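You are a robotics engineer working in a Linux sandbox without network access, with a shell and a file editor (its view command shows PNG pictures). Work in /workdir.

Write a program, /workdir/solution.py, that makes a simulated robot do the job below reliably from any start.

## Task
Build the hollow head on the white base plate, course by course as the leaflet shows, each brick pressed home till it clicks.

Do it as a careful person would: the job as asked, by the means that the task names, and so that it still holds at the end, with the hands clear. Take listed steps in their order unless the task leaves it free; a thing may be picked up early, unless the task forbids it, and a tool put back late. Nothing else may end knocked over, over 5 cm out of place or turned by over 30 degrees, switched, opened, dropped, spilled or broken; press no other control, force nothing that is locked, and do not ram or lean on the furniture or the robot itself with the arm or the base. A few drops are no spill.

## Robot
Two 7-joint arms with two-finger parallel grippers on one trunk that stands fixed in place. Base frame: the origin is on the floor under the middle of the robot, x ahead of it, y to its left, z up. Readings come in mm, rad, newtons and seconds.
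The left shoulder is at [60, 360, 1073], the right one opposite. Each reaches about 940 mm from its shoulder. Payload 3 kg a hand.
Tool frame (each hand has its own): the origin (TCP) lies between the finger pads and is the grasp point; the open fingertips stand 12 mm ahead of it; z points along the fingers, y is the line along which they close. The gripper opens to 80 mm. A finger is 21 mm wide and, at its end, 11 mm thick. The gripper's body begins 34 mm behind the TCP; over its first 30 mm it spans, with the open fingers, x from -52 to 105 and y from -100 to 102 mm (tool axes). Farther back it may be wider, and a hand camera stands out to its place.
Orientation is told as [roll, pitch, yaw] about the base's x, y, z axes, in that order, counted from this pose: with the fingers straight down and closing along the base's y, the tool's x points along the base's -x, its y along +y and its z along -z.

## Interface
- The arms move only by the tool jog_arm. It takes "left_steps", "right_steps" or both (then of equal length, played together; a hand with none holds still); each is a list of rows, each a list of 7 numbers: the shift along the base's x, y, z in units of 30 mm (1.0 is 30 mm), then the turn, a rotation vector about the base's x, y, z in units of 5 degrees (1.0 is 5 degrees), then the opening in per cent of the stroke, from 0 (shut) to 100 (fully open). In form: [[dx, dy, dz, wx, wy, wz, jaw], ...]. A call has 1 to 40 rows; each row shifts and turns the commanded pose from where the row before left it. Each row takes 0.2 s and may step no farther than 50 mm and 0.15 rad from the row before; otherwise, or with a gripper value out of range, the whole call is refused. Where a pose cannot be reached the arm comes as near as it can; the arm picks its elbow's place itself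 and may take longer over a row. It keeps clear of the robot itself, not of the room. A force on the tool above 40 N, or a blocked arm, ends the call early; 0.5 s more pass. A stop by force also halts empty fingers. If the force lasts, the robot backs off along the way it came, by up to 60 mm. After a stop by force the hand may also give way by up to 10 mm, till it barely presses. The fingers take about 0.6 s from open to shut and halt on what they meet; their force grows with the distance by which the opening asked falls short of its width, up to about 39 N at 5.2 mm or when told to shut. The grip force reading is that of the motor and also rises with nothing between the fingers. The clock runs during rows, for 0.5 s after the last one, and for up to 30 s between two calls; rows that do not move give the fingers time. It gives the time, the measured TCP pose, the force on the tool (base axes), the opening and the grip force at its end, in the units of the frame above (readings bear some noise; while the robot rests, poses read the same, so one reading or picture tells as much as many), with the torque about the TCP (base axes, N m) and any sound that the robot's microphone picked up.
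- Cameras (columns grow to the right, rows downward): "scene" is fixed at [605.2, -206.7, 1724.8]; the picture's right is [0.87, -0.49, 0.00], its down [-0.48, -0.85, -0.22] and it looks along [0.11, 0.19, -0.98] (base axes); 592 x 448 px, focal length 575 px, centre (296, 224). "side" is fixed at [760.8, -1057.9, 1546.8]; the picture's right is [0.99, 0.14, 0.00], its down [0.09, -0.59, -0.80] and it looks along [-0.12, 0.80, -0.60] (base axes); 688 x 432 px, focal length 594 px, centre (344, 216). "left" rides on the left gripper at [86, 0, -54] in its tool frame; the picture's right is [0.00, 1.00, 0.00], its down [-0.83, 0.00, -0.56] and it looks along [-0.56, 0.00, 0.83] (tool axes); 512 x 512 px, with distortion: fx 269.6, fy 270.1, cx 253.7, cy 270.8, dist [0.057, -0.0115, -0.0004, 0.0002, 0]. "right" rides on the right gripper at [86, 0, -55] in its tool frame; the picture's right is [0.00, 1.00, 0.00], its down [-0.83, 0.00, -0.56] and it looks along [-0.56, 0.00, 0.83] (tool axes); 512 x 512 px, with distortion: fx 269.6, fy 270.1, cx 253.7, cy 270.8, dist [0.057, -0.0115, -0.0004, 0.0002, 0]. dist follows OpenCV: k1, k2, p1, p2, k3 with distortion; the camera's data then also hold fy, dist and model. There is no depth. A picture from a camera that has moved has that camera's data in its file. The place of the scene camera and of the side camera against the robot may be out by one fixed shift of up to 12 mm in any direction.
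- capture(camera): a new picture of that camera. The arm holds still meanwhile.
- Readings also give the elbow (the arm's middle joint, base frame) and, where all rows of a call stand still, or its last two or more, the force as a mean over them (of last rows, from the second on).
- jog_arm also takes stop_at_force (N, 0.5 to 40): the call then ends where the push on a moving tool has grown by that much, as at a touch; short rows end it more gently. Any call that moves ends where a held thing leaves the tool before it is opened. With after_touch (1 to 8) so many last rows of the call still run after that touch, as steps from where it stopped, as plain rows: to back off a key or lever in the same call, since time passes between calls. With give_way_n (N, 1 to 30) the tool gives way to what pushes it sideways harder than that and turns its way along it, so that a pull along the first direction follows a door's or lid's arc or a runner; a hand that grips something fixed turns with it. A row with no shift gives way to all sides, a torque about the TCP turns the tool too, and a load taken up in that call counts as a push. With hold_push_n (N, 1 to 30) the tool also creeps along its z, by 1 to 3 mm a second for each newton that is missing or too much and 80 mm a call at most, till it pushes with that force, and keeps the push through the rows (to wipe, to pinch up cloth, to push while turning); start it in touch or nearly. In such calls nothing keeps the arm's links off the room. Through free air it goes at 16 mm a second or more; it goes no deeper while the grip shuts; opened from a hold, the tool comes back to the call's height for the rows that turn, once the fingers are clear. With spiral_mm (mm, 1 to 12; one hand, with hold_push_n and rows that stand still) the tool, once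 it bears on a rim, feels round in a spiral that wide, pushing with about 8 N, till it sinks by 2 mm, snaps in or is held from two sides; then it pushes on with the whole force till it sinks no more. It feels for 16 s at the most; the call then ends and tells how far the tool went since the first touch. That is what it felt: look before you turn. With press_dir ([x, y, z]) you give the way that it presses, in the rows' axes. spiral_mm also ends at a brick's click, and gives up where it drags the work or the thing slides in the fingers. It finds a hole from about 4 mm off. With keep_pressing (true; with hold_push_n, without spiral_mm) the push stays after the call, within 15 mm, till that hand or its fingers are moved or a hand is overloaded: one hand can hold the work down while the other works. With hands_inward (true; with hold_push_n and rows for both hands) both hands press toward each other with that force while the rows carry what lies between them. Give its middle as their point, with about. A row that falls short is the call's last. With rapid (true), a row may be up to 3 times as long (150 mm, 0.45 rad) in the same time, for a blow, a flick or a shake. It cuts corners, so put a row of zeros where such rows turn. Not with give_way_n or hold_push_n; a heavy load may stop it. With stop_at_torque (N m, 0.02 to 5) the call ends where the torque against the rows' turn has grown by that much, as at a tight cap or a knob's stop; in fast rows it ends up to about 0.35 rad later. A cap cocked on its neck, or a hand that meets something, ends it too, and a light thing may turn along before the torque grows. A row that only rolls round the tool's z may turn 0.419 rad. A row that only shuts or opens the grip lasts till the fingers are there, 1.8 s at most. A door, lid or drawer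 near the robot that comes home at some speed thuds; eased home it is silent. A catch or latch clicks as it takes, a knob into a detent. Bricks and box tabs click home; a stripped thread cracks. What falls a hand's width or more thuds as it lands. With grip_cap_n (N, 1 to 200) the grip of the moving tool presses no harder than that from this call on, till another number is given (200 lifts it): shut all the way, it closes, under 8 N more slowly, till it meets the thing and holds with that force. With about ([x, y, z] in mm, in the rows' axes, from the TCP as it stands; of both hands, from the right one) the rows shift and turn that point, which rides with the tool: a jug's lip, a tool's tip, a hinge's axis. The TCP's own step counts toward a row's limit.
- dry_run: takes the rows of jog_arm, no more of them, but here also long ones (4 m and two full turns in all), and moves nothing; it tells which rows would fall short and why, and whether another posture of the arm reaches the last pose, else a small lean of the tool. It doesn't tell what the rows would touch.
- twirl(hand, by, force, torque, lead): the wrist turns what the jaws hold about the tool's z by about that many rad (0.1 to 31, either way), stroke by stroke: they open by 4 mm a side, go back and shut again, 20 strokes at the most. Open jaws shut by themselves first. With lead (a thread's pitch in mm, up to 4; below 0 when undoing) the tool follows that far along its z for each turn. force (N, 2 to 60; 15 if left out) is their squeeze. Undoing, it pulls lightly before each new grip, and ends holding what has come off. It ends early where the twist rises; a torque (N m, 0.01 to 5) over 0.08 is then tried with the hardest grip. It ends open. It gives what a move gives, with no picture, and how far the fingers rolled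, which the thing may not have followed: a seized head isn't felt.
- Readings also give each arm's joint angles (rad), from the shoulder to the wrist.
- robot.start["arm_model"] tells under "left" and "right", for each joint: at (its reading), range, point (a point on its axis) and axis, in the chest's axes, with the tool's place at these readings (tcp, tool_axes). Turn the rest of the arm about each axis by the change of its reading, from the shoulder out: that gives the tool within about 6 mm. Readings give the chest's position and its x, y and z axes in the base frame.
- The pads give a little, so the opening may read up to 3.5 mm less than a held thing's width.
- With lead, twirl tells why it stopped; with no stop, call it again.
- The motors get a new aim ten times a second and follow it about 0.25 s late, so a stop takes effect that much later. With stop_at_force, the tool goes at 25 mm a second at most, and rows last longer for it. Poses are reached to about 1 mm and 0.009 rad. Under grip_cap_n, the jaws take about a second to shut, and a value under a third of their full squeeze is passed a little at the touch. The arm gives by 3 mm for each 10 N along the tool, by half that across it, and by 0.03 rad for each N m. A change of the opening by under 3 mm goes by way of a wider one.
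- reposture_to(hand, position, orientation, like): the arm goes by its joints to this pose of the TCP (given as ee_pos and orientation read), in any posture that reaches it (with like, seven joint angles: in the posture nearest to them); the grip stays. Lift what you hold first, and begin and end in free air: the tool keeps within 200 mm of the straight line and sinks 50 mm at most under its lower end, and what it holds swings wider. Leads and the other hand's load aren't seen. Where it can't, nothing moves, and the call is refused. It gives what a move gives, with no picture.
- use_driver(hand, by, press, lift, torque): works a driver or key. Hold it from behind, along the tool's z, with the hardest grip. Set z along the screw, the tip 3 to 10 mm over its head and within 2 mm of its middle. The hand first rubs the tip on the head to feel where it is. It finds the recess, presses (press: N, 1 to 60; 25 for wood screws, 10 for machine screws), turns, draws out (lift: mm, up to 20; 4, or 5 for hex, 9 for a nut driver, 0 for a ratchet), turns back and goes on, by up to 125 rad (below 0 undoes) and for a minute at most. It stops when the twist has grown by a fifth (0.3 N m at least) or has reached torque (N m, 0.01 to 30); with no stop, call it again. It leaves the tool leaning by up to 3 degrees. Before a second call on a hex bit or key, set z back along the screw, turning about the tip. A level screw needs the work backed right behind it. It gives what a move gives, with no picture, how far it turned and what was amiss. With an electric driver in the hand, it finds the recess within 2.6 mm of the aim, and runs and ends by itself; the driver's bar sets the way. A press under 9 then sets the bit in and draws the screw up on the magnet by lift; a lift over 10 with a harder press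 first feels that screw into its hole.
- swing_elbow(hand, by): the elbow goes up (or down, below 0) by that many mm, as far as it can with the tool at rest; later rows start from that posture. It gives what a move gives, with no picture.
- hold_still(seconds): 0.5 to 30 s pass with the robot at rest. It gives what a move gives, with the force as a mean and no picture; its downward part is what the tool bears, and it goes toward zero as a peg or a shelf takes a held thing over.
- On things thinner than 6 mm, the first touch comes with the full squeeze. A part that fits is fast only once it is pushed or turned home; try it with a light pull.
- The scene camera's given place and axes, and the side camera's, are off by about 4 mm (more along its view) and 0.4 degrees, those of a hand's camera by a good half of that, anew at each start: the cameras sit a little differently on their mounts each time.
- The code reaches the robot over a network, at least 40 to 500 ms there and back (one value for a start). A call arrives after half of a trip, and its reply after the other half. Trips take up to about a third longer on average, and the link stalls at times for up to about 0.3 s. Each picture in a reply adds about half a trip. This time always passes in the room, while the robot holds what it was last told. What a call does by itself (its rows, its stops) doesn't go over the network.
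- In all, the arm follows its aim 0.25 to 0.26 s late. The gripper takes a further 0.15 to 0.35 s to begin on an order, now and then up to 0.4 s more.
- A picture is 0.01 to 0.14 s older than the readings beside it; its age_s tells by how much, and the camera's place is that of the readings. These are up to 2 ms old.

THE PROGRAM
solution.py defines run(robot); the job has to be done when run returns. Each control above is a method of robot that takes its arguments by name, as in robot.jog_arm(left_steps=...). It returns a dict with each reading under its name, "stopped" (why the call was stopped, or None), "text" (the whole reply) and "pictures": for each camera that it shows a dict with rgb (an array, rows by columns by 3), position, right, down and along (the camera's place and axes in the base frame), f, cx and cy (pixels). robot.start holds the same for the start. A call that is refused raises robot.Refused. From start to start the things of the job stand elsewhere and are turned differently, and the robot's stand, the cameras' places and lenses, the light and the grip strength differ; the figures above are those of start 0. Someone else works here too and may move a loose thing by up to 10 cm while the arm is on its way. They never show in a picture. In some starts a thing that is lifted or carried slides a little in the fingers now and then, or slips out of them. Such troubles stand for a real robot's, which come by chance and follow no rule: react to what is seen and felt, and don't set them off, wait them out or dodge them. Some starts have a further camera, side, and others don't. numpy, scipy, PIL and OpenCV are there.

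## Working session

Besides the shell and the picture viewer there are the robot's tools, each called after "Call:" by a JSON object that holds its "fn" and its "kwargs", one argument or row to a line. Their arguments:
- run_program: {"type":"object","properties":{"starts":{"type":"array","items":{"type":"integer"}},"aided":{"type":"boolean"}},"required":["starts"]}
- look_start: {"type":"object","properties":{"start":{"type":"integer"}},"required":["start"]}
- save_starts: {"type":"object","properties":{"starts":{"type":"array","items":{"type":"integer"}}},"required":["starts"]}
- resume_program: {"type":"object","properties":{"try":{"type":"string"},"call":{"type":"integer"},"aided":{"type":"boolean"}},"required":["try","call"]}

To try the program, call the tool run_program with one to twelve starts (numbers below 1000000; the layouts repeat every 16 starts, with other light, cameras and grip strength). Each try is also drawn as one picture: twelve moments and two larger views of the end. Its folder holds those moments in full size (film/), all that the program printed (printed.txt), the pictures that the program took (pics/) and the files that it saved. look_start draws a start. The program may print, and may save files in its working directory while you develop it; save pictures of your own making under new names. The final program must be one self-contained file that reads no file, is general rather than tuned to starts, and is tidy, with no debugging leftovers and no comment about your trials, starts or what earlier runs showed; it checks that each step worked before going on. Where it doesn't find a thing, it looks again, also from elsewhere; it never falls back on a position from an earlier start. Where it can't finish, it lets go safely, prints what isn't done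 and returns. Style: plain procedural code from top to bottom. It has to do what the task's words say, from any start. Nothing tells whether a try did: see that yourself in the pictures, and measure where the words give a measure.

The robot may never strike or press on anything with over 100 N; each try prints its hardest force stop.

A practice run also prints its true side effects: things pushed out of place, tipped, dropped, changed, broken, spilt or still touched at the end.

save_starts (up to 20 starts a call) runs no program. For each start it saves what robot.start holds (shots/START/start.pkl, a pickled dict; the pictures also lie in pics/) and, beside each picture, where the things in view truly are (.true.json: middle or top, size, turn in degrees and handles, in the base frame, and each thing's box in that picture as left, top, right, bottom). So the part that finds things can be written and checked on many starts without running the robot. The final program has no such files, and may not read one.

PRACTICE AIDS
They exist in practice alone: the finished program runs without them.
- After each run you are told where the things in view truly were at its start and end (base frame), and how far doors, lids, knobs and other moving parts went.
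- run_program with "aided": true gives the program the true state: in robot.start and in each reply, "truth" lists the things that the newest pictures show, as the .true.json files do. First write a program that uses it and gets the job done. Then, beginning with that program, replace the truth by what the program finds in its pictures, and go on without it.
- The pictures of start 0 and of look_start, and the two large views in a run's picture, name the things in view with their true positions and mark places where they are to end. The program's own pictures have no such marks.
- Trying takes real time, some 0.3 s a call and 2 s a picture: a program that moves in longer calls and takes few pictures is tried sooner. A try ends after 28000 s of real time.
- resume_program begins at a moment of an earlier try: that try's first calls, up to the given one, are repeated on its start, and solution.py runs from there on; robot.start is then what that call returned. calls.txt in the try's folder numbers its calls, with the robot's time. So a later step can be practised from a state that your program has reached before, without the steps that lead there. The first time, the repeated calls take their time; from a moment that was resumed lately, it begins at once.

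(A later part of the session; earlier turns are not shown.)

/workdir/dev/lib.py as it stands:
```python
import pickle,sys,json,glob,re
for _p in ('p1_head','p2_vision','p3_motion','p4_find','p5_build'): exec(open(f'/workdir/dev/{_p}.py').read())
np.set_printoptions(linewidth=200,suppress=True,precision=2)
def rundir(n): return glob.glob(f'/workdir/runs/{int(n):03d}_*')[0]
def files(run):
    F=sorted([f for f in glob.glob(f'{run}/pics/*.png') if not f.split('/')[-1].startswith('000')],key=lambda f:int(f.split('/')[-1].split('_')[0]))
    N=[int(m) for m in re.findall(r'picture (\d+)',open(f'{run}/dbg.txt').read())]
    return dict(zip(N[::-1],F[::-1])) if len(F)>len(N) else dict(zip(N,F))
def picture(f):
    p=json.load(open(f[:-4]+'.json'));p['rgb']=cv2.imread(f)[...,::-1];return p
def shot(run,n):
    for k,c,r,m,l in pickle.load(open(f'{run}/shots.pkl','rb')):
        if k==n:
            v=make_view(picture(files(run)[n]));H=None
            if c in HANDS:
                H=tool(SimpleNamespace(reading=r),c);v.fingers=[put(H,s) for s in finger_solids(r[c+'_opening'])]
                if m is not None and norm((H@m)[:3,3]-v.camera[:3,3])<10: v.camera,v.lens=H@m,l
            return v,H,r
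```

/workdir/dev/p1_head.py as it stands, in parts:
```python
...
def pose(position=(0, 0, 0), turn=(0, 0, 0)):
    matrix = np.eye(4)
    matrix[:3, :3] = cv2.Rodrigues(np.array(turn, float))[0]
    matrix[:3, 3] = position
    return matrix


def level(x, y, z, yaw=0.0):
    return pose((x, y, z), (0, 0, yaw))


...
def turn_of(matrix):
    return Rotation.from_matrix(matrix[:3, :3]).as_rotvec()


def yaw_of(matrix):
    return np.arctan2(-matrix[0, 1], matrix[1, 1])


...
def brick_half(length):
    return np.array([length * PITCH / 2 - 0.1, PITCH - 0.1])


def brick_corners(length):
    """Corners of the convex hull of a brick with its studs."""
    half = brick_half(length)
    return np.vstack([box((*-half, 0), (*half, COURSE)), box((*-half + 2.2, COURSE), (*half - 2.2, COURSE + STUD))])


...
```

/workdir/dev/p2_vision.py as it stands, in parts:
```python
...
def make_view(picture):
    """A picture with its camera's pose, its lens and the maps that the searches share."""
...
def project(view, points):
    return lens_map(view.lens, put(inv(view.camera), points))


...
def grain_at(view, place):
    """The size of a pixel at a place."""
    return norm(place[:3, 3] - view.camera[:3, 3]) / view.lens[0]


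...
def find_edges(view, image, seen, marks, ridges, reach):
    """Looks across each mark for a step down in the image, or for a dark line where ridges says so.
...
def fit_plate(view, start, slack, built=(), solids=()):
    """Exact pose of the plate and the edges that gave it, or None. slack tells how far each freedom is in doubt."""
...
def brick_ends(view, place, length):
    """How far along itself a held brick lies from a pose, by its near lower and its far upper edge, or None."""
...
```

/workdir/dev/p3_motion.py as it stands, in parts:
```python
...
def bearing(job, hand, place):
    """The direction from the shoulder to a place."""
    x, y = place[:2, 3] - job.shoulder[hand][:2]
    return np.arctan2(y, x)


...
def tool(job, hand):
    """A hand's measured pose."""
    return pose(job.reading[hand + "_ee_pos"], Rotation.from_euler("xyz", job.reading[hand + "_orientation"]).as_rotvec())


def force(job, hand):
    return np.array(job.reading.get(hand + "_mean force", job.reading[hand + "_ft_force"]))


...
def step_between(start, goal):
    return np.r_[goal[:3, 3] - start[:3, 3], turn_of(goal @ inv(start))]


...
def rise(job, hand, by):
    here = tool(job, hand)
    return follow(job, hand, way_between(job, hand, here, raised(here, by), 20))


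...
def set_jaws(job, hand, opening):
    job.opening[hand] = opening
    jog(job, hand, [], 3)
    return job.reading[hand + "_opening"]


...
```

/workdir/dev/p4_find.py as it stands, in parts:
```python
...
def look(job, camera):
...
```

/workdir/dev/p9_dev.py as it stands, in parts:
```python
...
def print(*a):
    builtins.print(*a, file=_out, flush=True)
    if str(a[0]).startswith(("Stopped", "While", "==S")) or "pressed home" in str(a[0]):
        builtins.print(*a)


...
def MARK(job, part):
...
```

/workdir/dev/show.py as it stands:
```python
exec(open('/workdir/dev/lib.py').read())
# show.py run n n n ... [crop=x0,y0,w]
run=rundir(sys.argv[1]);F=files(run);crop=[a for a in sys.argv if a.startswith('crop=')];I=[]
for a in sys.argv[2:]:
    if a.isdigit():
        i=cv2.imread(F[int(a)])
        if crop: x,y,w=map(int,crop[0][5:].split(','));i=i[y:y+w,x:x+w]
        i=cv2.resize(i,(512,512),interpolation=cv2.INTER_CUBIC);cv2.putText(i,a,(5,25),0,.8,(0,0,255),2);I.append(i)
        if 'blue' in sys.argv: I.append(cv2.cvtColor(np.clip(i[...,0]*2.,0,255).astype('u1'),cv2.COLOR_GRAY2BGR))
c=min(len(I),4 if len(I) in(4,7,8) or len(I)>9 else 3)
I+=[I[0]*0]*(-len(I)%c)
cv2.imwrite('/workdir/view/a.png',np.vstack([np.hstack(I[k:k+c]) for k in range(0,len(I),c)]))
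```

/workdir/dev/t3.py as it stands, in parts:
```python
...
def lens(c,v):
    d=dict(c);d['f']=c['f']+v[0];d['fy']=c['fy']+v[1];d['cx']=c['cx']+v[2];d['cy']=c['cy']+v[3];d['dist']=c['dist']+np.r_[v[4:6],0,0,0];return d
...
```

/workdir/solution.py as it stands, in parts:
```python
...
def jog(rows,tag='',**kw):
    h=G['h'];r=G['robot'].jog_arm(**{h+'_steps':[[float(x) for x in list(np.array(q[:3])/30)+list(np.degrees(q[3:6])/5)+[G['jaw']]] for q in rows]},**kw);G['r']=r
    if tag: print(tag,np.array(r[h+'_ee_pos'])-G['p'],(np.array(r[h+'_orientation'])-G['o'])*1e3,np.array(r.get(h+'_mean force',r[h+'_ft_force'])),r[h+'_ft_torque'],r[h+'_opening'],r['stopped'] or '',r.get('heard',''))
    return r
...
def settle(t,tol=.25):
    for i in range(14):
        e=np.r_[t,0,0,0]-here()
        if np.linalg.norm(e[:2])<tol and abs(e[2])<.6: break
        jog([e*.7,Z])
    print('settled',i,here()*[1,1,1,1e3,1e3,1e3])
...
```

```bash
cd /workdir; ls runs; ls runs/008_start6 runs/011*; cat runs/008_start6/dbg.txt | head -150
```

```text
002_start8
003_start6
004_start6
005_start6
006_start6
007_start6
008_start6
009_start6
010_start6
011_start6
runs/008_start6:
calls.txt
dbg.txt
film
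film.png
pics
printed.txt
shots.pkl
solution.py
state0.pkl

runs/011_start6:
calls.txt
film
film.png
printed.txt
solution.py
  picture 3 scene
  picture 4 side
  picture 6 right
search plate (array([553., -14., 738.]), np.float64(-0.0))
leaflet [732.16  73.19 734.8 ] -46.5 {'scene': array([-3.,  3.,  0.]), 'side': array([ -6., -15.,   0.])}
  picture 8 right
search plate (array([553., -14., 743.]), np.float64(-0.0))
  picture 10 right
   plate [-0.61  1.99 -0.1 ] [-4.7  -2.39  7.1 ] [1.   1.   1.   1.   0.99] 702 0.17
  adjust [-0.02  0.   -0.01] [-0.1   2.21  1.53] -0.0014018654206435113 [-0.37  0.03] [ 0.04 -0.15] [552.06 -11.67 742.1 ] 0.52 0.159
  picture 12 right
   plate [-0.06  0.12  0.26] [-3.71  3.34  0.07] [1. 1. 1. 1. 1.] 708 0.17
  adjust [ 0.03 -1.05 -0.4 ] [-0.78  3.91  2.9 ] -0.07771140550383134 [-0.26 -0.72] [-0.05  0.01] [551.28 -11.77 742.16] 0.5 0.18
  picture 14 right
   plate [0.49 0.48 0.04] [ 3.03 -0.68 -0.06] [1. 1. 1. 1. 1.] 691 0.17
  adjust [-0.94 -0.25 -0.24] [0.66 3.24 1.91] -0.14212668024005926 [-0.52 -0.76] [-0.04 -0.04] [552.22 -12.28 742.54] 0.54 0.182
  picture 16 right
   plate [-5.43  2.26  0.92] [ -0.89 -19.21   3.15] [0.04 0.21 0.   0.15 0.01] 25 0.33
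  picture 18 right
   plate [ 0.16 -3.34  9.59] [-34.21  -2.46  -3.55] [0.07 0.3  0.   0.15 0.01] 30 0.24
  picture 20 right
   plate [ 1.52 19.85 -0.48] [-440.52    6.08    2.69] [0.   0.25 0.   0.17 0.05] 42 0.31
  picture 22 right
   plate [ 0.2   0.36 -3.42] [ 21.56 -21.35  29.95] [0.   0.23 0.   0.22 0.02] 28 0.35
  picture 24 right
  picture 26 right
   plate [11.59 -2.29 -0.16] [-93.67   1.43 270.02] [0.   0.17 0.   0.15 0.02] 25 0.38
   short [-3.   0.8  1.9 -0.   0.   0. ] p_force: 0.1
right_joint angles: [-0.995, -0.888, 0.452, 2.649, 0.356, 1.344, -0.78]
right_elbow: [-13.2, -174.9, 1329.2]
right joints allow a turn about the tool's z of: [3.491, -4.189]
chest position: [-0.3, 0.0, 1073.0]
chest axes: [[1.0, 0.0, 0.0001], [0.0, 1.0, -0.0001], [-0.0001, 0.0001, 1.0]]
  picture 28 scene
  picture 29 side
  picture 31 left
search plate (array([607.,  67., 743.]), np.float64(-0.0))
leaflet [725.34  74.3  739.8 ] -46.6 {'scene': array([-9.,  6.,  0.]), 'side': array([-12.,  -6.,   0.])}
   short [ 1.32 -1.42  2.3  -0.    0.    0.  ] 80.0
right_grip_force: 0.1
right_joint angles: [-0.993, -0.888, 0.452, 2.649, 0.356, 1.344, -0.78]
right_elbow: [-13.2, -174.9, 1329.2]
left joints allow a turn about the tool's z of: [4.189, -2.618]
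chest position: [-0.2, -0.1, 1073.0]
chest axes: [[1.0, 0.0, 0.0], [0.0, 1.0, 0.0], [0.0, 0.0, 1.0]]
  picture 33 left
search plate (array([607.,  67., 743.]), np.float64(-0.0))
  picture 35 left
   plate [ 1.4  -1.1   0.08] [-1.73  2.7   7.47] [1.  1.  1.  1.  0.9] 656 0.17
  adjust [ 0.   -0.02 -0.  ] [-0.81  0.52  0.37] -0.132525149786308 [-0.52 -0.07] [ 0.08 -0.05] [608.2   66.17 743.72] 0.47 0.16
  picture 37 left
   plate [ 0.29 -0.07 -0.82] [ 2.66  4.   -1.9 ] [1.   1.   1.   0.97 1.  ] 678 0.17
  adjust [0.01 1.35 0.46] [-3.53  3.37 -0.55] 0.0609815754730956 [-0.6  -0.13] [-0.05  0.13] [610.27  65.66 743.76] 0.55 0.183
  picture 39 left
   plate [ 0.07 -0.11 -0.23] [-0.68  0.57  1.14] [1.   1.   1.   1.   0.97] 666 0.2
  adjust [-0.41  1.45 -0.29] [-4.17  5.62 -2.64] 0.41292704025930693 [-0.76  0.48] [-0.02  0.12] [610.09  65.72 743.69] 0.76 0.205
  picture 41 left
   plate [0.64 0.35 0.59] [ 3.82 -2.08 -0.65] [1. 1. 1. 0. 1.] 402 0.18
  adjust [-0.14  1.86 -0.01] [-1.77  3.61  0.8 ] 0.19426990266809913 [-0.41 -0.1 ] [-0.08  0.17] [610.2   65.52 743.95] 0.51 0.21
  picture 43 left
   plate [-0.06 -0.07  0.13] [1.63 3.91 0.14] [1.   1.   1.   0.   0.93] 446 0.22
  adjust [-0.21  1.76 -0.09] [-2.67  4.29  0.65] 0.30951508201412425 [-0.41  0.2 ] [-0.04  0.13] [610.21  65.56 743.83] 0.54 0.218
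  picture 45 left
   plate [ 0.   -0.27  0.3 ] [ 2.01  2.26 -0.18] [1.   1.   1.   0.93 1.  ] 683 0.18
  adjust [0.13 1.43 0.3 ] [-2.96  3.43 -0.2 ] 0.29923369210517214 [-0.3  -0.17] [-0.03  0.1 ] [610.38  65.53 743.61] 0.55 0.229
  picture 47 left
   plate [ 0.01 -0.01  0.25] [-1.69 -0.98 -1.25] [1.   1.   1.   1.   0.98] 667 0.19
  adjust [0.14 1.4  0.32] [-3.33  3.77 -0.09] 0.30557305386617023 [-0.23 -0.04] [-0.01  0.1 ] [610.39  65.55 743.58] 0.54 0.228
  picture 49 left
   plate [-0.12 -0.66  0.2 ] [-2.68  2.47 -1.61] [1. 1. 1. 1. 1.] 699 0.19
  adjust [0.   1.17 0.68] [-2.63  4.06 -0.52] 0.28366187668030257 [-0.47 -0.48] [-0.08  0.19] [610.46  65.5  743.2 ] 0.57 0.278
leaflet [728.8   72.79 740.  ] -46.6 {'scene': array([-5.54,  4.5 ,  0.  ]), 'side': array([-8.54, -7.5 ,  0.  ])}
== part 0 yellow 4 call 49 t 90.6 loose 18 11:01:17
  picture 51 left
  seen yellow 4 [384.9  181.94] 165.0 0.54 opening 34.0
   settled 1 [0.5  0.44 0.  ] [3.23 4.31 0.21]
  gripped 14.7 36.6 [ -0.92   0.92 -15.8 ]
  picture 57 left
   plate [ 0.17 -0.16  0.28] [-0.    0.   -0.56] [1.   1.   1.   1.   0.97] 692 0.15
  plate [610.64  65.34] 0.54 ends None
  picture 59 left
   plate [0.12 0.07 0.08] [ 0.   -0.   -0.34] [1.   1.   1.   0.33 1.  ] 622 0.17
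  plate [610.75  65.42] 0.52 ends None
  put down at [599.81 -42.86 740.  ]
  picture 65 left
  seen yellow 4 [599.17 -43.04] 171.0 0.38 opening 34.0
   settled 3 [ 0.17 -0.34 -0.2 ] [-4.94  0.78 -0.08]
  gripped 14.4 37.0 [  0.2   -0.29 -15.7 ]
  picture 73 left
   plate [-0.22 -0.24  0.39] [-0.    0.    0.48] [1.   1.   1.   1.   0.98] 700 0.16
  plate [610.53  65.18] 0.55 ends None
  picture 75 left
   plate [0.15 0.13 0.15] [-0.   -0.   -0.12] [1.   1.   1.   0.42 0.99] 621 0.17
  plate [610.68  65.31] 0.54 ends None
  put down at [599.81 -42.86 740.  ]
  picture 81 left
  seen yellow 4 [599.92 -43.19] 171.8 0.38 opening 34.0
   settled 1 [-0.48  0.01  0.5 ] [-4.39 -2.39  4.02]
  gripped 14.6 36.9 [  0.08   0.56 -15.1 ]
  picture 87 left
   plate [-0.18  0.08  0.4 ] [-0.   -0.    0.77] [1.   1.   1.   1.   0.98] 700 0.16
  plate [610.5   65.38] 0.59 ends [0.07 0.65]
   settled 4 [0.25 0.08 0.2 ] [-3.01  0.97 -1.75]
    press [-0.31  0.18 -3.  ] [-0.75  0.22  1.7 ] [ 3.01 -0.97  1.75] [-0.35  0.47  3.04] -0.5
    press [-1.14  0.7  -6.  ] [-0.56  0.12  1.7 ] [ 1.03 -2.99  1.76] [-1.26  0.56  9.75] -1.4
    press [-2.11  1.24 -9.  ] [-0.56  0.12  1.7 ] [ 1.03 -2.99  1.76] [-0.52 -0.04 13.03] -0.4
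    press [ -2.97   1.68 -12.  ] [-0.56  0.12  1.7 ] [ 0.06 -5.    1.76] [-0.3   0.1  18.16] -0.3
    press [ -3.79   2.15 -15.  ] [-0.65  0.22  1.7 ] [-1.91 -8.02  1.76] [ 2.26  0.39 22.51] 1.8
    press [ -4.23   2.66 -18.  ] [-0.65  0.12  1.6 ] [ -1.87 -12.02   1.76] [-0.8   0.39 28.72] -0.9
    press [ -5.13   3.17 -21.  ] [-0.65  0.12  1.5 ] [ -4.81 -17.05   1.73] [-1.51  0.37 34.09] -1.5
    press [ -5.66   3.4  -22.16] [-0.65  0.12  1.4 ] [ -4.81 -17.05   1.73] [-2.86  0.78 36.24] -2.9
    eased [-1.25  0.73  1.69] [-0.36 -0.54  0.89]
  picture 105 left
   plate [-0.2   0.16  0.16] [-0.    0.   -2.44] [1.   1.   1.   1.   0.97] 695 0.16
  plate [610.3   65.54] 0.45 ends [ 0.38 -0.01]
   settled 5 [ 0.02 -0.36  0.1 ] [ 3.99  1.04 -3.21]
    press [-0.31  0.18 -3.  ] [0.37 0.06 1.4 ] [-3.97 -3.04  4.2 ] [-0.68  0.47  4.02] -0.8
    press [-1.19  0.7  -6.  ] [0.27 0.06 1.4 ] [-2.91 -8.03  6.2 ] [-1.    2.23  9.65] -2.0
    press [-2.12  1.49 -9.  ] [0.17 0.06 1.2 ] [ -4.85 -15.05   4.18] [-0.45  1.63 16.09] -1.2
    press [ -2.97   2.18 -12.  ] [0.17 0.06 1.2 ] [ -6.85 -15.07   4.17] [-1.45  0.26 21.63] -1.4
    press [ -3.97   2.67 -15.  ] [0.17 0.06 1.2 ] [ -8.83 -17.09   4.15] [-0.31 -0.03 24.57] -0.3
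    press [ -4.79   3.12 -18.  ] [0.17 0.06 1.2 ] [ -8.83 -17.09   4.15] [-1.96  2.62 31.08] -3.0
    press [ -5.7    3.86 -20.37] [0.17 0.06 1.2 ] [-12.83 -17.13   4.13] [ 1.54  0.49 33.15] 1.1
    press [ -5.87   4.17 -21.91] [0.17 0.16 1.2 ] [-12.81 -19.13   4.11] [-1.78  0.46 37.37] -1.8
    eased [-0.32  0.46  1.4 ] [ 0.08 -0.17  0.9 ]
  put down at [599.81 -42.86 740.  ]
  picture 128 left
  seen yellow 4 [600.69 -43.12] 174.0 0.52 opening 34.0
   settled 0 [ 0.69  0.18 -0.3 ] [-3.98  0.43  5.28]
  gripped 14.7 37.0 [  0.56   0.18 -16.  ]
  picture 133 left
   plate [-0.38  0.38  0.43] [-0.    0.    1.44] [1.   1.   1.   1.   0.98] 697 0.15
  plate [609.92  65.92] 0.53 ends None
  picture 135 left
   plate [0.07 0.06 0.  ] [-0.    0.    1.21] [1.   1.   0.81 0.42 1.  ] 618 0.17
  plate [609.99  65.98] 0.6 ends [0.02 0.62]
   settled 3 [0.34 0.08 0.  ] [-0.    0.   -5.54]
    press [-0.31  0.18 -3.  ] [-0.74  0.23  1.6 ] [ 0.   -0.    3.54] [-0.66  0.6   2.76] -0.9
    press [-1.19  0.72 -6.  ] [-0.74  0.23  1.6 ] [-2.   -0.02  3.54] [-0.64  0.32  7.53] -0.7
    press [-2.06  1.22 -9.  ] [-0.74  0.23  1.6 ] [-1.98 -2.02  3.54] [-0.67 -0.03 13.08] -0.6
    press [ -2.94   1.67 -12.  ] [-0.74  0.33  1.6 ] [-3.96 -3.05  3.54] [-0.47  0.32 18.13] -0.6
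    press [ -3.79   2.17 -15.  ] [-0.74  0.23  1.5 ] [-2.91 -7.04  3.53] [-1.4   0.59 23.5 ] -1.5
    press [ -4.78   2.7  -18.  ] [-0.84  0.23  1.4 ] [ -4.84 -12.07   5.51] [-1.13  2.25 28.93] -2.1
    press [ -5.73   3.49 -21.  ] [-0.84  0.23  1.2 ] [ -8.76 -18.12   5.46] [ 1.25  0.63 32.99] 0.8
    press [ -5.96   3.83 -22.6 ] [-0.84  0.23  1.2 ] [ -8.75 -19.12   5.46] [-0.09  1.13 35.28] -0.6
    press [ -6.15   4.1  -23.29] [-0.74  0.33  0.5 ] [ -9.77 -19.12   3.45] [-1.55  0.   36.37] -1.3
    eased [-0.64  0.03  1.5 ] [-0.2   0.24 -0.35]
  picture 153 left
   plate [-0.31 -0.07  0.21] [-0.  -0.  -0.8] [1.   1.   1.   1.   0.97] 691 0.15
  plate [609.67  65.91] 0.55 ends None
```

```bash
cd /workdir; cat runs/011*/printed.txt; cat runs/010*/printed.txt; cat solution.py | tail -30
```

```text
[610.25  41.98 758.2 ] [0.   0.   0.01]
settled 1 [ 0.85 -0.98  2.9   0.    0.    0.  ]
  p [ 0.85 -0.98  1.2 ] [-2. -2.  0.] [-0.48  0.56  3.36] [0.03, 0.02, -0.03] 14.7  
  p [ 0.85 -0.98  1.2 ] [-2. -2.  0.] [-1.    0.6   7.72] [0.03, 0.03, 0.0] 14.7  
  p [ 0.85 -0.98  1.1 ] [0. 0. 0.] [-0.95  0.81 12.99] [0.02, 0.06, 0.0] 14.7  
  p [ 0.75 -0.98  1.  ] [-1. -5.  0.] [ 2.38  0.28 17.23] [0.01, 0.0, -0.01] 14.7  
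  p [ 0.85 -0.88  0.8 ] [-7.  2.  0.] [ 1.56 -1.08 20.24] [0.0, 0.0, 0.05] 14.7  
  p [ 0.85 -0.98 -0.3 ] [2. 0. 0.] [ 0.92  1.36 25.06] [-0.03, 0.11, -0.03] 14.7  click
gone [ -3.98   2.61 -18.    12.     7.     0.  ]
[610.25  41.98 758.2 ] [0.   0.   0.01]
  p [ 0.25 -0.48  1.6 ] [0. 0. 0.] [-0.15  0.01  2.67] [0.04, 0.05, -0.01] 14.7  
  p [ 0.05 -0.38  1.6 ] [-2. -2.  0.] [ 0.83 -0.78  4.16] [-0.01, 0.04, -0.04] 14.7  
  p [ 0.05 -0.38  1.6 ] [-2. -2.  0.] [-0.34  0.37  8.11] [0.01, 0.07, 0.0] 14.7  
  p [ 0.15 -0.48  1.6 ] [0. 0. 0.] [-0.04 -0.28 11.39] [-0.02, -0.16, 0.03] 14.7  
  p [ 0.05 -0.48  1.5 ] [ 0. -2.  0.] [ 1.94  0.69 14.4 ] [0.01, 0.04, -0.02] 14.7  
  p [ 0.05 -0.48  1.5 ] [ 0. -2.  0.] [ 0.14 -0.31 16.69] [0.03, 0.09, -0.01] 14.7  
  p [ 0.05 -0.38  1.5 ] [-5.  0.  0.] [ 0.97  1.36 22.25] [0.11, 0.03, -0.02] 14.7  
  p [ 0.05 -0.48  1.5 ] [-1.  0.  0.] [-2.67  1.6  26.46] [0.06, 0.03, -0.02] 14.7  
  p [ 0.05 -0.48  1.5 ] [-1.  0. -2.] [-1.44  0.58 29.35] [0.01, -0.11, 0.0] 14.7  
  p [ 0.05 -0.48  1.4 ] [-3.  0. -2.] [-0.96 -0.27 32.75] [0.02, 0.05, 0.01] 14.7  
  p [ 0.05 -0.48  1.4 ] [-3. -3.  7.] [-0.16 -0.45 35.83] [-0.02, 0.05, -0.08] 14.7  
gone [ -5.58   3.52 -21.7   14.     8.     4.  ]
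    h=G['h'];r=G['robot'].jog_arm(**{h+'_steps':[[float(x) for x in list(np.array(q[:3])/30)+list(np.degrees(q[3:6])/5)+[G['jaw']]] for q in rows]},**kw);G['r']=r
    if tag: print(tag,np.array(r[h+'_ee_pos'])-G['p'],(np.array(r[h+'_orientation'])-G['o'])*1e3,np.array(r.get(h+'_mean force',r[h+'_ft_force'])),r[h+'_ft_torque'],r[h+'_opening'],r['stopped'] or '',r.get('heard',''))
    return r
Z=[0]*6
def begin(robot,h,shift=(0,0,0)):
    G.update(robot=robot,h=h,jaw=0,r=robot.start,p=np.array(robot.start[h+'_ee_pos'])+shift,o=np.array(robot.start[h+'_orientation']));print(G['p'],G['o'])
def here():
    r=G['r'];h=G['h'];return np.r_[np.array(r[h+'_ee_pos'])-G['p'],np.array(r[h+'_orientation'])-G['o']]
def settle(t,tol=.25):
    for i in range(14):
        e=np.r_[t,0,0,0]-here()
        if np.linalg.norm(e[:2])<tol and abs(e[2])<.6: break
        jog([e*.7,Z])
    print('settled',i,here()*[1,1,1,1e3,1e3,1e3])
def press(most,rot=0,lean=.3,sh=(60,360),dz=2.):
    out=G['p'][:2]-sh;out/=np.linalg.norm(out);F=np.zeros(3);gone=np.zeros(6);h=G['h']
    while F[2]<most-1.5 and gone[2]>-30:
        d=min(dz,.4*(most-F[2]))
        s=np.r_[-lean*d*out*(1 if F[2]>1.5 else .4)+.15*F[:2],-d,-rot*here()[3:]]
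        r=jog([s/2,s/2,Z,Z,Z],'  p');gone+=s;F=np.array(r[h+'_mean force'])
        if r.get('heard') or r['stopped']: break
    print('gone',gone*[1,1,1,1e3,1e3,1e3])
    return gone,r.get('heard')
def run(robot):
    begin(robot,'left',(.25,.08,-2.8))
    for t in [(1,-1),(1,0),(0,1),(-1,0),(0,-1)]:
        settle((*t,2.6))
        gone,c=press(30,1,dz=3)
        if c: return
        jog([-gone/3]*3+[Z],'up')
```

```bash
cd /workdir; head -c 1500 shots/6/pics/000_scene.true.json; echo; ls runs/008_start6/pics | head -80; cat runs/008_start6/pics/$(ls runs/008_start6/pics | grep left.json | tail -1); cd dev; python3 show.py 8 57 87 105 135 crop=156,256,200
```

```text
{"time_s": 0.0, "things": [{"name": "white base plate", "centre": [552.0, -12.0, 742.0], "size": [112.0, 96.0, 5.0], "yaw": 1.0, "tilt": 0, "foot_top_z": [740.0, 745.0], "box": [315, 162, 389, 235]}, {"name": "black two-by-four brick", "centre": [647.0, -246.0, 746.0], "size": [32.0, 16.0, 11.0], "yaw": 56.0, "tilt": 0, "foot_top_z": [740.0, 751.0], "box": [273, 304, 290, 313]}, {"name": "yellow two-by-four brick", "centre": [385.0, 182.0, 746.0], "size": [32.0, 16.0, 11.0], "yaw": 166.0, "tilt": 0, "foot_top_z": [740.0, 751.0], "box": [373, 71, 387, 89]}, {"name": "black two-by-four brick", "centre": [745.0, -191.0, 746.0], "size": [32.0, 16.0, 11.0], "yaw": -1.0, "tilt": 0, "foot_top_z": [740.0, 751.0], "box": [328, 326, 345, 345]}, {"name": "black two-by-four brick", "centre": [837.0, -224.0, 746.0], "size": [32.0, 16.0, 11.0], "yaw": -129.0, "tilt": 0, "foot_top_z": [740.0, 751.0], "box": [343, 383, 361, 394]}, {"name": "black two-by-six brick", "centre": [511.0, 155.0, 746.0], "size": [48.0, 16.0, 11.0], "yaw": -119.0, "tilt": 0, "foot_top_z": [740.0, 751.0], "box": [395, 129, 420, 140]}, {"name": "black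 two-by-six brick", "centre": [619.0, -182.0, 746.0], "size": [48.0, 16.0, 11.0], "yaw": -47.0, "tilt": 0, "foot_top_z": [740.0, 751.0], "box": [294, 263, 308, 290]}, {"name": "black two-by-six brick", "centre": [445.0, 158.0, 746.0], "size": [48.0, 16.0, 11.0], "yaw": 33.0, "tilt": 0, "foot_top_z": [740.0, 751.0], "box": [376, 100, 401, 117]}, {"name": "black two-by-six 
000_left.json
000_left.png
000_right.json
000_right.png
000_scene.json
000_scene.png
000_side.json
000_side.png
004_scene.json
004_scene.png
005_side.json
005_side.png
008_right.json
008_right.png
011_right.json
011_right.png
013_right.json
013_right.png
016_right.json
016_right.png
018_right.json
018_right.png
021_right.json
021_right.png
023_right.json
023_right.png
026_right.json
026_right.png
028_right.json
028_right.png
031_right.json
031_right.png
033_right.json
033_right.png
036_scene.json
036_scene.png
037_side.json
037_side.png
040_left.json
040_left.png
043_left.json
043_left.png
045_left.json
045_left.png
048_left.json
048_left.png
050_left.json
050_left.png
053_left.json
053_left.png
055_left.json
055_left.png
058_left.json
058_left.png
060_left.json
060_left.png
063_left.json
063_left.png
065_left.json
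065_left.png
073_left.json
073_left.png
075_left.json
075_left.png
083_left.json
083_left.png
092_left.json
092_left.png
095_left.json
095_left.png
102_left.json
102_left.png
109_left.json
109_left.png
130_left.json
130_left.png
156_left.json
156_left.png
162_left.json
162_left.png
{"position": [553.1, 31.8, 870.7], "right": [-0.0089, 1.0, -0.0058], "down": [0.827, 0.0107, 0.5621], "along": [0.5621, 0.0002, -0.8271], "f": 269.6, "cx": 253.7, "cy": 270.8, "fy": 270.1, "dist": [0.057, -0.0115, -0.0004, 0.0002, 0], "model": "radial", "age_s": 0.099}
```

View /workdir/view/a.png

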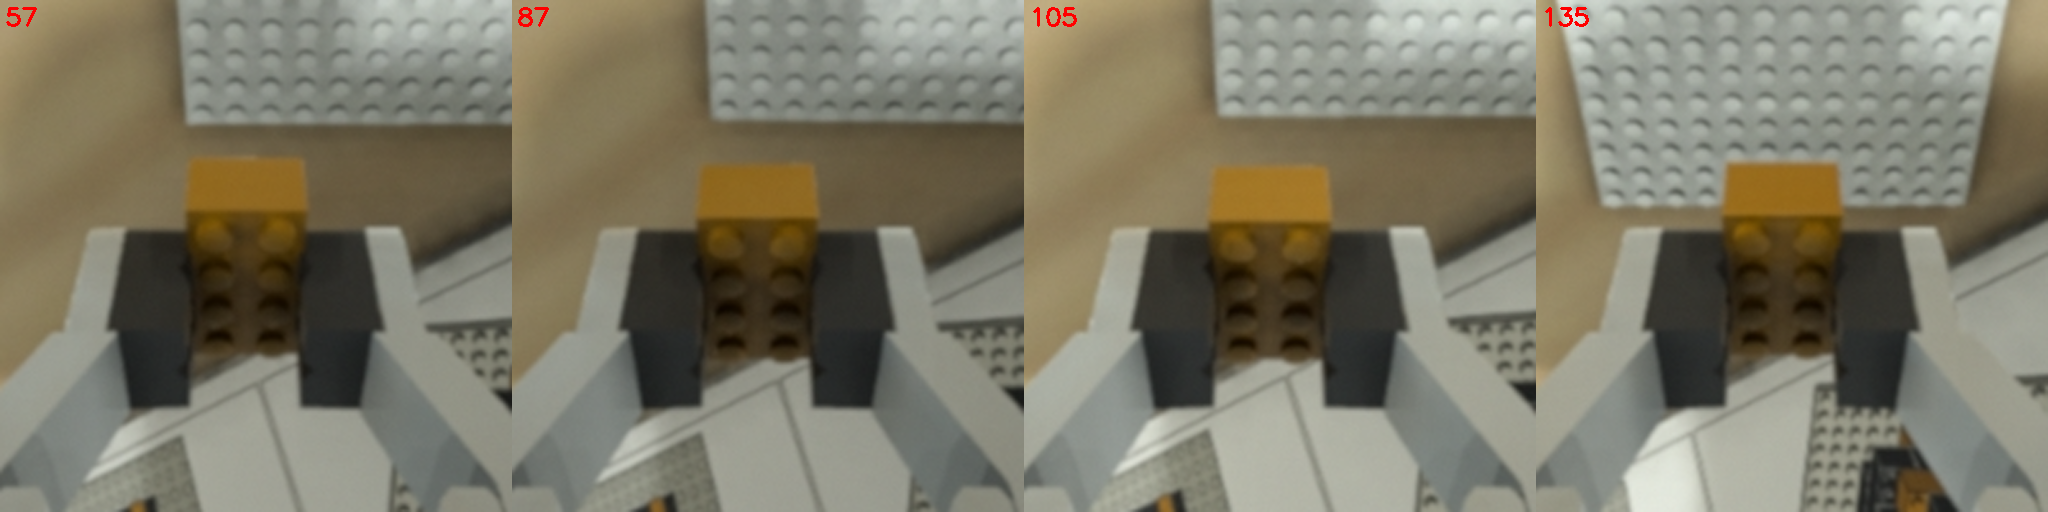

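```bash
cd /workdir/dev; cat > u1.py <<'EOF'
exec(open('/workdir/dev/lib.py').read())
run=rundir(sys.argv[1]);I=[]
for n in map(int,sys.argv[2:]):
    v,H,r=shot(run,n)
    raw=make_view(picture(files(run)[n]))
    print(n,'mount',(inv(H)@v.camera)[:3,3],'raw',(inv(H)@raw.camera)[:3,3],turn_of(inv(v.camera)@raw.camera)*1e3,v.lens[:4],r['left_opening'])
    B=H@pose((0,0,-15.5))
    img=cv2.imread(files(run)[n]);S=6;x0,y0,w=200,300,110
    c=cv2.resize(img[y0:y0+w,x0:x0+w],None,fx=S,fy=S,interpolation=cv2.INTER_CUBIC)
    h=brick_half(4);P=box((*-h,0),(*h,COURSE))
    for vv,col in((v,(0,0,255)),(raw,(255,0,0))):
        px=(project(vv,put(B,P))+.5-(x0,y0))*S-.5
        for p in px: cv2.circle(c,tuple(np.round(p).astype(int)),2,col,-1)
    I.append(c)
    # side edges of near face
    for s in(-1,1):
        marks=put(B,[((-h[0],s*h[1],z),(-h[0],s*h[1],z+.1),(-h[0],s*(h[1]-.1),z)) for z in np.linspace(2,8,7)])
        px,ac,_,f=find_edges(v,v.blue,np.ones_like(v.blue),marks,np.zeros(7,bool),6)
        print('  side',s,((px-project(v,marks[:,0]))[:,0]*grain_at(v,B@pose((-16,0,5)))),f)
cv2.imwrite('/workdir/view/a.png',np.hstack(I))
EOF
python3 u1.py 8 57 87 105
```

```text
57 mount [-85.25   0.33  55.12] raw [-86.02   0.71  54.93] [ 3.44 -3.21 -0.41] [270.36 270.87 253.23 270.32] 14.7
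  side -1 [-0.04 -0.05  0.05  0.12  0.04  0.03  0.06] [ True  True  True  True  True  True  True]
  side 1 [-0.4  -0.34 -0.27 -0.32 -0.32 -0.35 -0.32] [ True  True  True  True  True  True  True]
87 mount [-85.25   0.33  55.12] raw [-86.06   0.56  54.75] [ 4.34 -3.2   0.74] [270.36 270.87 253.23 270.32] 14.6
  side -1 [ 0.   -0.04 -0.   -0.01  0.01  0.02  0.09] [ True  True  True  True  True  True  True]
  side 1 [-0.73 -0.67 -0.64 -0.64 -0.65 -0.6  -0.6 ] [ True  True  True  True  True  True  True]
105 mount [-85.25   0.33  55.12] raw [-86.34   0.74  54.96] [ 2.88 -2.89 -0.98] [270.36 270.87 253.23 270.32] 14.6
  side -1 [ 0.2   0.15  0.1   0.09  0.1  -0.    0.11] [ True  True  True  True  True  True  True]
  side 1 [-0.48 -0.52 -0.55 -0.54 -0.49 -0.49 -0.53] [ True  True  True  True  True  True  True]
```

View /workdir/view/a.png

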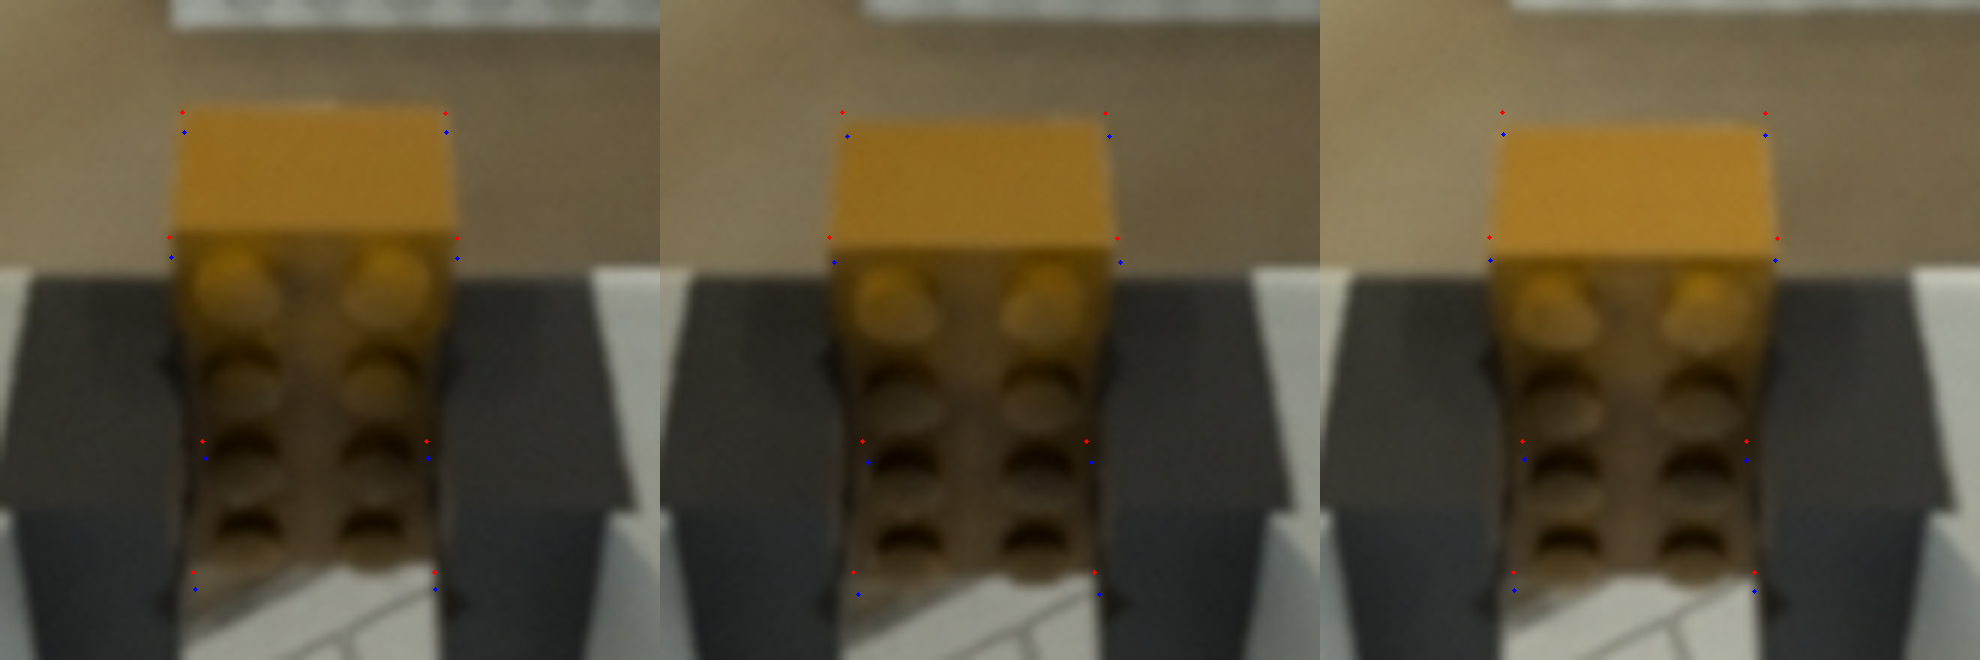

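```bash
cd /workdir/dev; cat > mkx.py <<'EOF'
import sys
# mkx.py state.pkl experiment.py : program parts + experiment that redefines run
src=''.join(open(f'/workdir/dev/{p}.py').read() for p in('p1_head','p2_vision','p3_motion','p4_find','p5_build','p9_dev'))
src+=f"\n\nLIMIT = 99\nRESUME = {open(sys.argv[1],'rb').read().hex()!r}\n"
src+='''
def begin(robot):
    job = SimpleNamespace(robot=robot, reading=robot.start)
    DEV(job)
    return job
'''+open(sys.argv[2]).read()
compile(src,'s','exec');open('/workdir/solution.py','w').write(src)
EOF
cat > e1.py <<'EOF'
def run(robot):
    job=begin(robot);h='left';job.opening[h]=0
    goal=pose((.25,.08,-2.8))@tool(job,h)
    goal=level(*goal[:3,3],np.radians(.59))
    job.goal=goal
    def see(tag):
        v=look(job,h);B=tool(job,h)@pose((.24,0,-15.1))
        e=fit_plate(v,job.plate,np.array([5,5,.01,1e-5,1e-5,.05]),[],[put(B,brick_corners(4))])
        e2=fit_plate(v,job.plate,np.array([5,5,5,.02,.02,.05]),[],[put(B,brick_corners(4))])
        print(tag,'tool',step_between(goal,tool(job,h))*[1,1,1,1e3,1e3,1e3],'plate',e and (e.pose[:3,3],np.degrees(yaw_of(e.pose)).round(2)),e2 and e2.pose[:3,3],brick_ends(v,B,4))
    see('start')
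    for x,y in [(0,0),(.5,-.5),(1,-.5),(1,0),(1.5,-.5),(1.5,-1),(1,-1),(.5,-1),(0,-1),(0,-1.5),(.5,-1.5),(1,-1.5),(1.5,-1.5),(1,-2),(2,-1),(.5,0),(.5,.5),(1,.5)]:
        settle(job,h,pose((x,y,2.6))@goal,.2)
        jog(job,h,[np.array([0,0,-1.5,0,0,0])]*2,3)
        print('probe',x,y,step_between(goal,tool(job,h))*[1,1,1,1e3,1e3,1e3],force(job,h),job.reading[h+'_ft_torque'])
        jog(job,h,[np.array([0,0,1.5,0,0,0])]*2,1)
    see('end')
    MARK(job,None)
EOF
python3 mkx.py ../runs/008_start6/state0.pkl e1.py
```

```text
(no output)
```

Call:
{"fn": "resume_program", "kwargs": {
  "try": "008_start6",
  "call": 93
}}

```text
start 6: the program ran to its end; ended at 358 s after 193 calls; force stops 0; side effects: brickhead is still touched; picture: runs/012_start6/film.png
truly, at the start (base frame, mm): white base plate middle [552.0, -12.0, 742.0], turned 1.0 degrees; black two-by-four brick middle [647.0, -246.0, 746.0], turned 56.0 degrees; yellow two-by-four brick middle [385.0, 182.0, 746.0], turned 166.0 degrees; black two-by-four brick middle [745.0, -191.0, 746.0], turned -1.0 degrees; black two-by-four brick middle [837.0, -224.0, 746.0], turned -129.0 degrees; black two-by-six brick middle [511.0, 155.0, 746.0], turned -119.0 degrees; black two-by-six brick middle [619.0, -182.0, 746.0], turned -47.0 degrees; black two-by-six brick middle [445.0, 158.0, 746.0], turned 33.0 degrees; black two-by-six brick middle [517.0, -171.0, 746.0], turned -44.0 degrees; black two-by-four brick middle [665.0, -121.0, 746.0], turned 16.0 degrees; black two-by-four brick middle [403.0, 3.0, 746.0], turned 112.0 degrees; black two-by-four brick middle [424.0, -62.0, 746.0], turned -20.0 degrees; yellow two-by-two brick middle [372.0, -29.0, 746.0], turned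 -41.0 degrees; black two-by-two brick middle [316.0, 36.0, 746.0], turned 154.0 degrees; yellow two-by-two brick middle [664.0, -50.0, 746.0], turned -11.0 degrees; black two-by-four brick middle [380.0, 68.0, 746.0], turned -49.0 degrees
truly, at the end (base frame, mm): white base plate middle [610.0, 64.0, 742.0], turned 0.0 degrees; black two-by-four brick middle [647.0, -246.0, 746.0], turned 56.0 degrees; yellow two-by-four brick middle [612.0, 42.0, 752.0], turned -179.0 degrees; black two-by-four brick middle [745.0, -191.0, 746.0], turned -1.0 degrees; black two-by-four brick middle [837.0, -224.0, 746.0], turned -129.0 degrees; black two-by-six brick middle [619.0, -182.0, 746.0], turned -47.0 degrees; black two-by-six brick middle [445.0, 158.0, 746.0], turned 33.0 degrees; black two-by-six brick middle [517.0, -171.0, 746.0], turned -44.0 degrees; black two-by-four brick middle [665.0, -121.0, 746.0], turned 16.0 degrees; black two-by-four brick middle [403.0, 3.0, 746.0], turned 112.0 degrees; black two-by-four brick middle [424.0, -62.0, 746.0], turned -20.0 degrees; yellow two-by-two brick middle [372.0, -29.0, 746.0], turned -41.0 degrees; black two-by-two brick middle [316.0, 36.0, 746.0], turned 154.0 degrees; yellow two-by-two brick middle [664.0, -50.0, 746.0], turned -11.0 degrees; black two-by-four brick middle [380.0, 68.0, 746.0], turned -49.0 degrees; black two-by-four brick middle [272.0, 80.0, 746.0], turned 94.0 degrees
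```

```bash
cd /workdir; grep -v settled runs/012*/dbg.txt
```

```text
  picture 1 left
   plate [ 0.18 -0.05  0.  ] [-0.    0.    0.25] [1.  1.  1.  0.5 1. ] 420 0.27
   plate [ 0.08 -0.04  0.1 ] [-3.24  0.71 -0.79] [1.  1.  1.  0.5 1. ] 420 0.23
start tool [-0.25 -0.08  2.8   3.    0.03 -1.3 ] plate (array([610.64,  65.45, 743.21]), np.float64(0.59)) [610.55  65.45 743.3 ] None
probe 0 0 [ 0.35 -0.48  1.7   2.    0.02 -1.3 ] [-0.95  0.51  3.27] [0.04, 0.03, -0.02]
probe 0.5 -0.5 [ 0.25 -0.48  1.7   2.    0.02 -1.3 ] [-0.9   0.55  3.85] [0.0, 0.04, 0.0]
probe 1 -0.5 [ 0.95 -1.48  1.5   0.    0.    1.7 ] [-1.26  0.15  4.11] [0.06, 0.04, -0.01]
probe 1 0 [ 1.15 -0.08  1.7   0.    0.    1.7 ] [-0.74  0.63  2.84] [0.04, 0.06, 0.01]
probe 1.5 -0.5 [ 1.45 -0.78  1.7  -4.02  1.95  3.71] [-0.52  0.34  3.51] [0.01, -0.02, 0.02]
probe 1.5 -1 [ 2.25 -1.28  1.6  -1.98 -2.02  0.7 ] [-0.63  0.54  3.96] [0.02, 0.11, 0.01]
probe 1 -1 [ 1.05 -0.68  1.6  -3.96 -4.04 -0.31] [ 0.36 -0.09  3.62] [0.02, -0.01, -0.06]
probe 0.5 -1 [ 0.85 -0.68  1.5  -2.99 -1.02 -6.3 ] [-1.51  0.83  6.06] [-0.02, 0.07, -0.01]
probe 0 -1 [ 0.05 -0.98  1.7   1.98  2.02  1.7 ] [-0.72  0.37  3.77] [0.01, -0.04, -0.01]
probe 0 -1.5 [ 0.75 -2.38  1.6  -1.98 -2.02  1.7 ] [-1.12  0.6   4.06] [0.05, 0.06, 0.02]
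probe 0.5 -1.5 [ 1.15 -1.88  1.6  -5.   -0.06  3.7 ] [-0.66  0.81  4.03] [0.05, 0.08, -0.01]
probe 1 -1.5 [ 1.95 -2.18  1.6   0.    0.   -0.3 ] [-0.1  -0.75  2.49] [-0.01, -0.03, -0.01]
probe 1.5 -1.5 [ 1.85 -2.08  1.7   2.    0.02  0.7 ] [-0.39  0.41  2.37] [0.04, -0.02, 0.02]
probe 1 -2 [ 0.95 -2.18  1.6   0.    0.   -8.3 ] [-1.22 -0.14  4.44] [-0.01, 0.02, 0.01]
probe 2 -1 [ 1.75 -1.68  1.7  -1.98 -2.02  1.7 ] [-0.94  0.67  6.31] [-0.02, 0.04, 0.01]
probe 0.5 0 [ 1.45  0.42  1.6  -4.99 -1.04 -5.3 ] [ 0.35 -0.42  3.44] [0.05, 0.05, 0.0]
probe 0.5 0.5 [ 0.85  0.42  1.6  -5.   -0.04 -5.3 ] [-0.35  0.12  2.7 ] [0.01, 0.03, -0.03]
probe 1 0.5 [ 1.45  0.22  1.3   0.03 -2.    4.7 ] [-0.69  0.28  3.07] [-0.01, 0.05, -0.03]
  picture 193 left
   plate [-0.08 -1.46 -0.07] [-0.    0.   -4.36] [1.   1.   1.   0.5  0.99] 421 0.25
   plate [-0.14 -1.43  0.  ] [-3.4   0.2  -5.34] [1.  1.  1.  0.5 1. ] 422 0.21
end tool [ 1.15  0.52  2.6   0.03 -2.    4.7 ] plate (array([610.39,  64.04, 743.13]), np.float64(0.32)) [610.33  64.06 743.2 ] [-2.13  0.29]
```

```bash
cd /workdir/dev; cat > e0.py <<'EOF'
def setup(robot):
    global job,h,goal
    job=begin(robot);h='left';job.opening[h]=0
    goal=pose((.25,.08,-2.8))@tool(job,h)
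    goal=level(*goal[:3,3],np.radians(.59))
    job.goal=goal
def see(tag):
    v=look(job,h);B=tool(job,h)@pose((.24,0,-15.1))
    e=fit_plate(v,job.plate,np.array([5,5,.01,1e-5,1e-5,.05]),[],[put(B,brick_corners(4))])
    print(tag,'tool',step_between(goal,tool(job,h))*[1,1,1,1e3,1e3,1e3],'plate',e and (e.pose[:3,3],np.degrees(yaw_of(e.pose)).round(2)),brick_ends(v,B,4))
def st(tag):
    print(tag,step_between(goal,tool(job,h))*[1,1,1,1e3,1e3,1e3],force(job,h),job.reading[h+'_ft_torque'],job.reading[h+'_opening'],job.reading.get('heard',''),job.reading[h+'_joint angles'])
def xpress(most,dz=3,lean=.3,pics=False):
    out=level(0,0,0,bearing(job,h,goal))[:2,0];F=np.zeros(3);gone=np.zeros(6);c=job.clicks
    while F[2]<most-1.5 and gone[2]>-30 and job.clicks==c:
        d=min(dz,.4*(most-F[2]))
        s=np.r_[-lean*d*out*(1 if F[2]>1.5 else .4)+.15*F[:2],-d,-step_between(goal,tool(job,h))[3:]]
        jog(job,h,[s/2,s/2],3);gone+=s;F=force(job,h);st('  p')
        if pics: see('   ')
    return gone
EOF
cat e0.py - > e1.py <<'EOF'
def run(robot):
    setup(robot)
    jog(job,h,[.7*(np.r_[1,-1,2.6,0,0,0]-np.r_[-.25,-.08,2.8,0,0,0])],1);st('a')
    see('start')
    g=xpress(30,pics=True)
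    jog(job,h,[-g*.9/3]*3,2);st('eased');see('eased')
    set_jaws(job,h,24);see('open')
    rise(job,h,30);see('up')
    MARK(job,None)
EOF
python3 mkx.py ../runs/008_start6/state0.pkl e1.py
```

```text
(no output)
```

Call:
{"fn": "resume_program", "kwargs": {
  "try": "008_start6",
  "call": 93
}}

```text
start 6: the program ran to its end; ended at 173 s after 20 calls; force stops 0; side effects: none; picture: runs/013_start6/film.png
truly, at the start (base frame, mm): white base plate middle [552.0, -12.0, 742.0], turned 1.0 degrees; black two-by-four brick middle [647.0, -246.0, 746.0], turned 56.0 degrees; yellow two-by-four brick middle [385.0, 182.0, 746.0], turned 166.0 degrees; black two-by-four brick middle [745.0, -191.0, 746.0], turned -1.0 degrees; black two-by-four brick middle [837.0, -224.0, 746.0], turned -129.0 degrees; black two-by-six brick middle [511.0, 155.0, 746.0], turned -119.0 degrees; black two-by-six brick middle [619.0, -182.0, 746.0], turned -47.0 degrees; black two-by-six brick middle [445.0, 158.0, 746.0], turned 33.0 degrees; black two-by-six brick middle [517.0, -171.0, 746.0], turned -44.0 degrees; black two-by-four brick middle [665.0, -121.0, 746.0], turned 16.0 degrees; black two-by-four brick middle [403.0, 3.0, 746.0], turned 112.0 degrees; black two-by-four brick middle [424.0, -62.0, 746.0], turned -20.0 degrees; yellow two-by-two brick middle [372.0, -29.0, 746.0], turned -41.0 degrees; black two-by-two brick middle [316.0, 36.0, 746.0], turned 154.0 degrees; yellow two-by-two brick middle [664.0, -50.0, 746.0], turned -11.0 degrees; black two-by-four brick middle [380.0, 68.0, 746.0], turned -49.0 degrees
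truly, at the end (base frame, mm): white base plate middle [611.0, 65.0, 742.0], turned 1.0 degrees; black two-by-four brick middle [647.0, -246.0, 746.0], turned 56.0 degrees; yellow two-by-four brick middle [611.0, 41.0, 749.0], turned -180.0 degrees; black two-by-four brick middle [745.0, -191.0, 746.0], turned -1.0 degrees; black two-by-four brick middle [837.0, -224.0, 746.0], turned -129.0 degrees; black two-by-six brick middle [619.0, -182.0, 746.0], turned -47.0 degrees; black two-by-six brick middle [445.0, 158.0, 746.0], turned 33.0 degrees; black two-by-six brick middle [517.0, -171.0, 746.0], turned -44.0 degrees; black two-by-four brick middle [665.0, -121.0, 746.0], turned 16.0 degrees; black two-by-four brick middle [403.0, 3.0, 746.0], turned 112.0 degrees; black two-by-four brick middle [424.0, -62.0, 746.0], turned -20.0 degrees; yellow two-by-two brick middle [372.0, -29.0, 746.0], turned -41.0 degrees; black two-by-two brick middle [316.0, 36.0, 746.0], turned 154.0 degrees; yellow two-by-two brick middle [664.0, -50.0, 746.0], turned -11.0 degrees; black two-by-four brick middle [380.0, 68.0, 746.0], turned -49.0 degrees; black two-by-four brick middle [272.0, 80.0, 746.0], turned 94.0 degrees
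```

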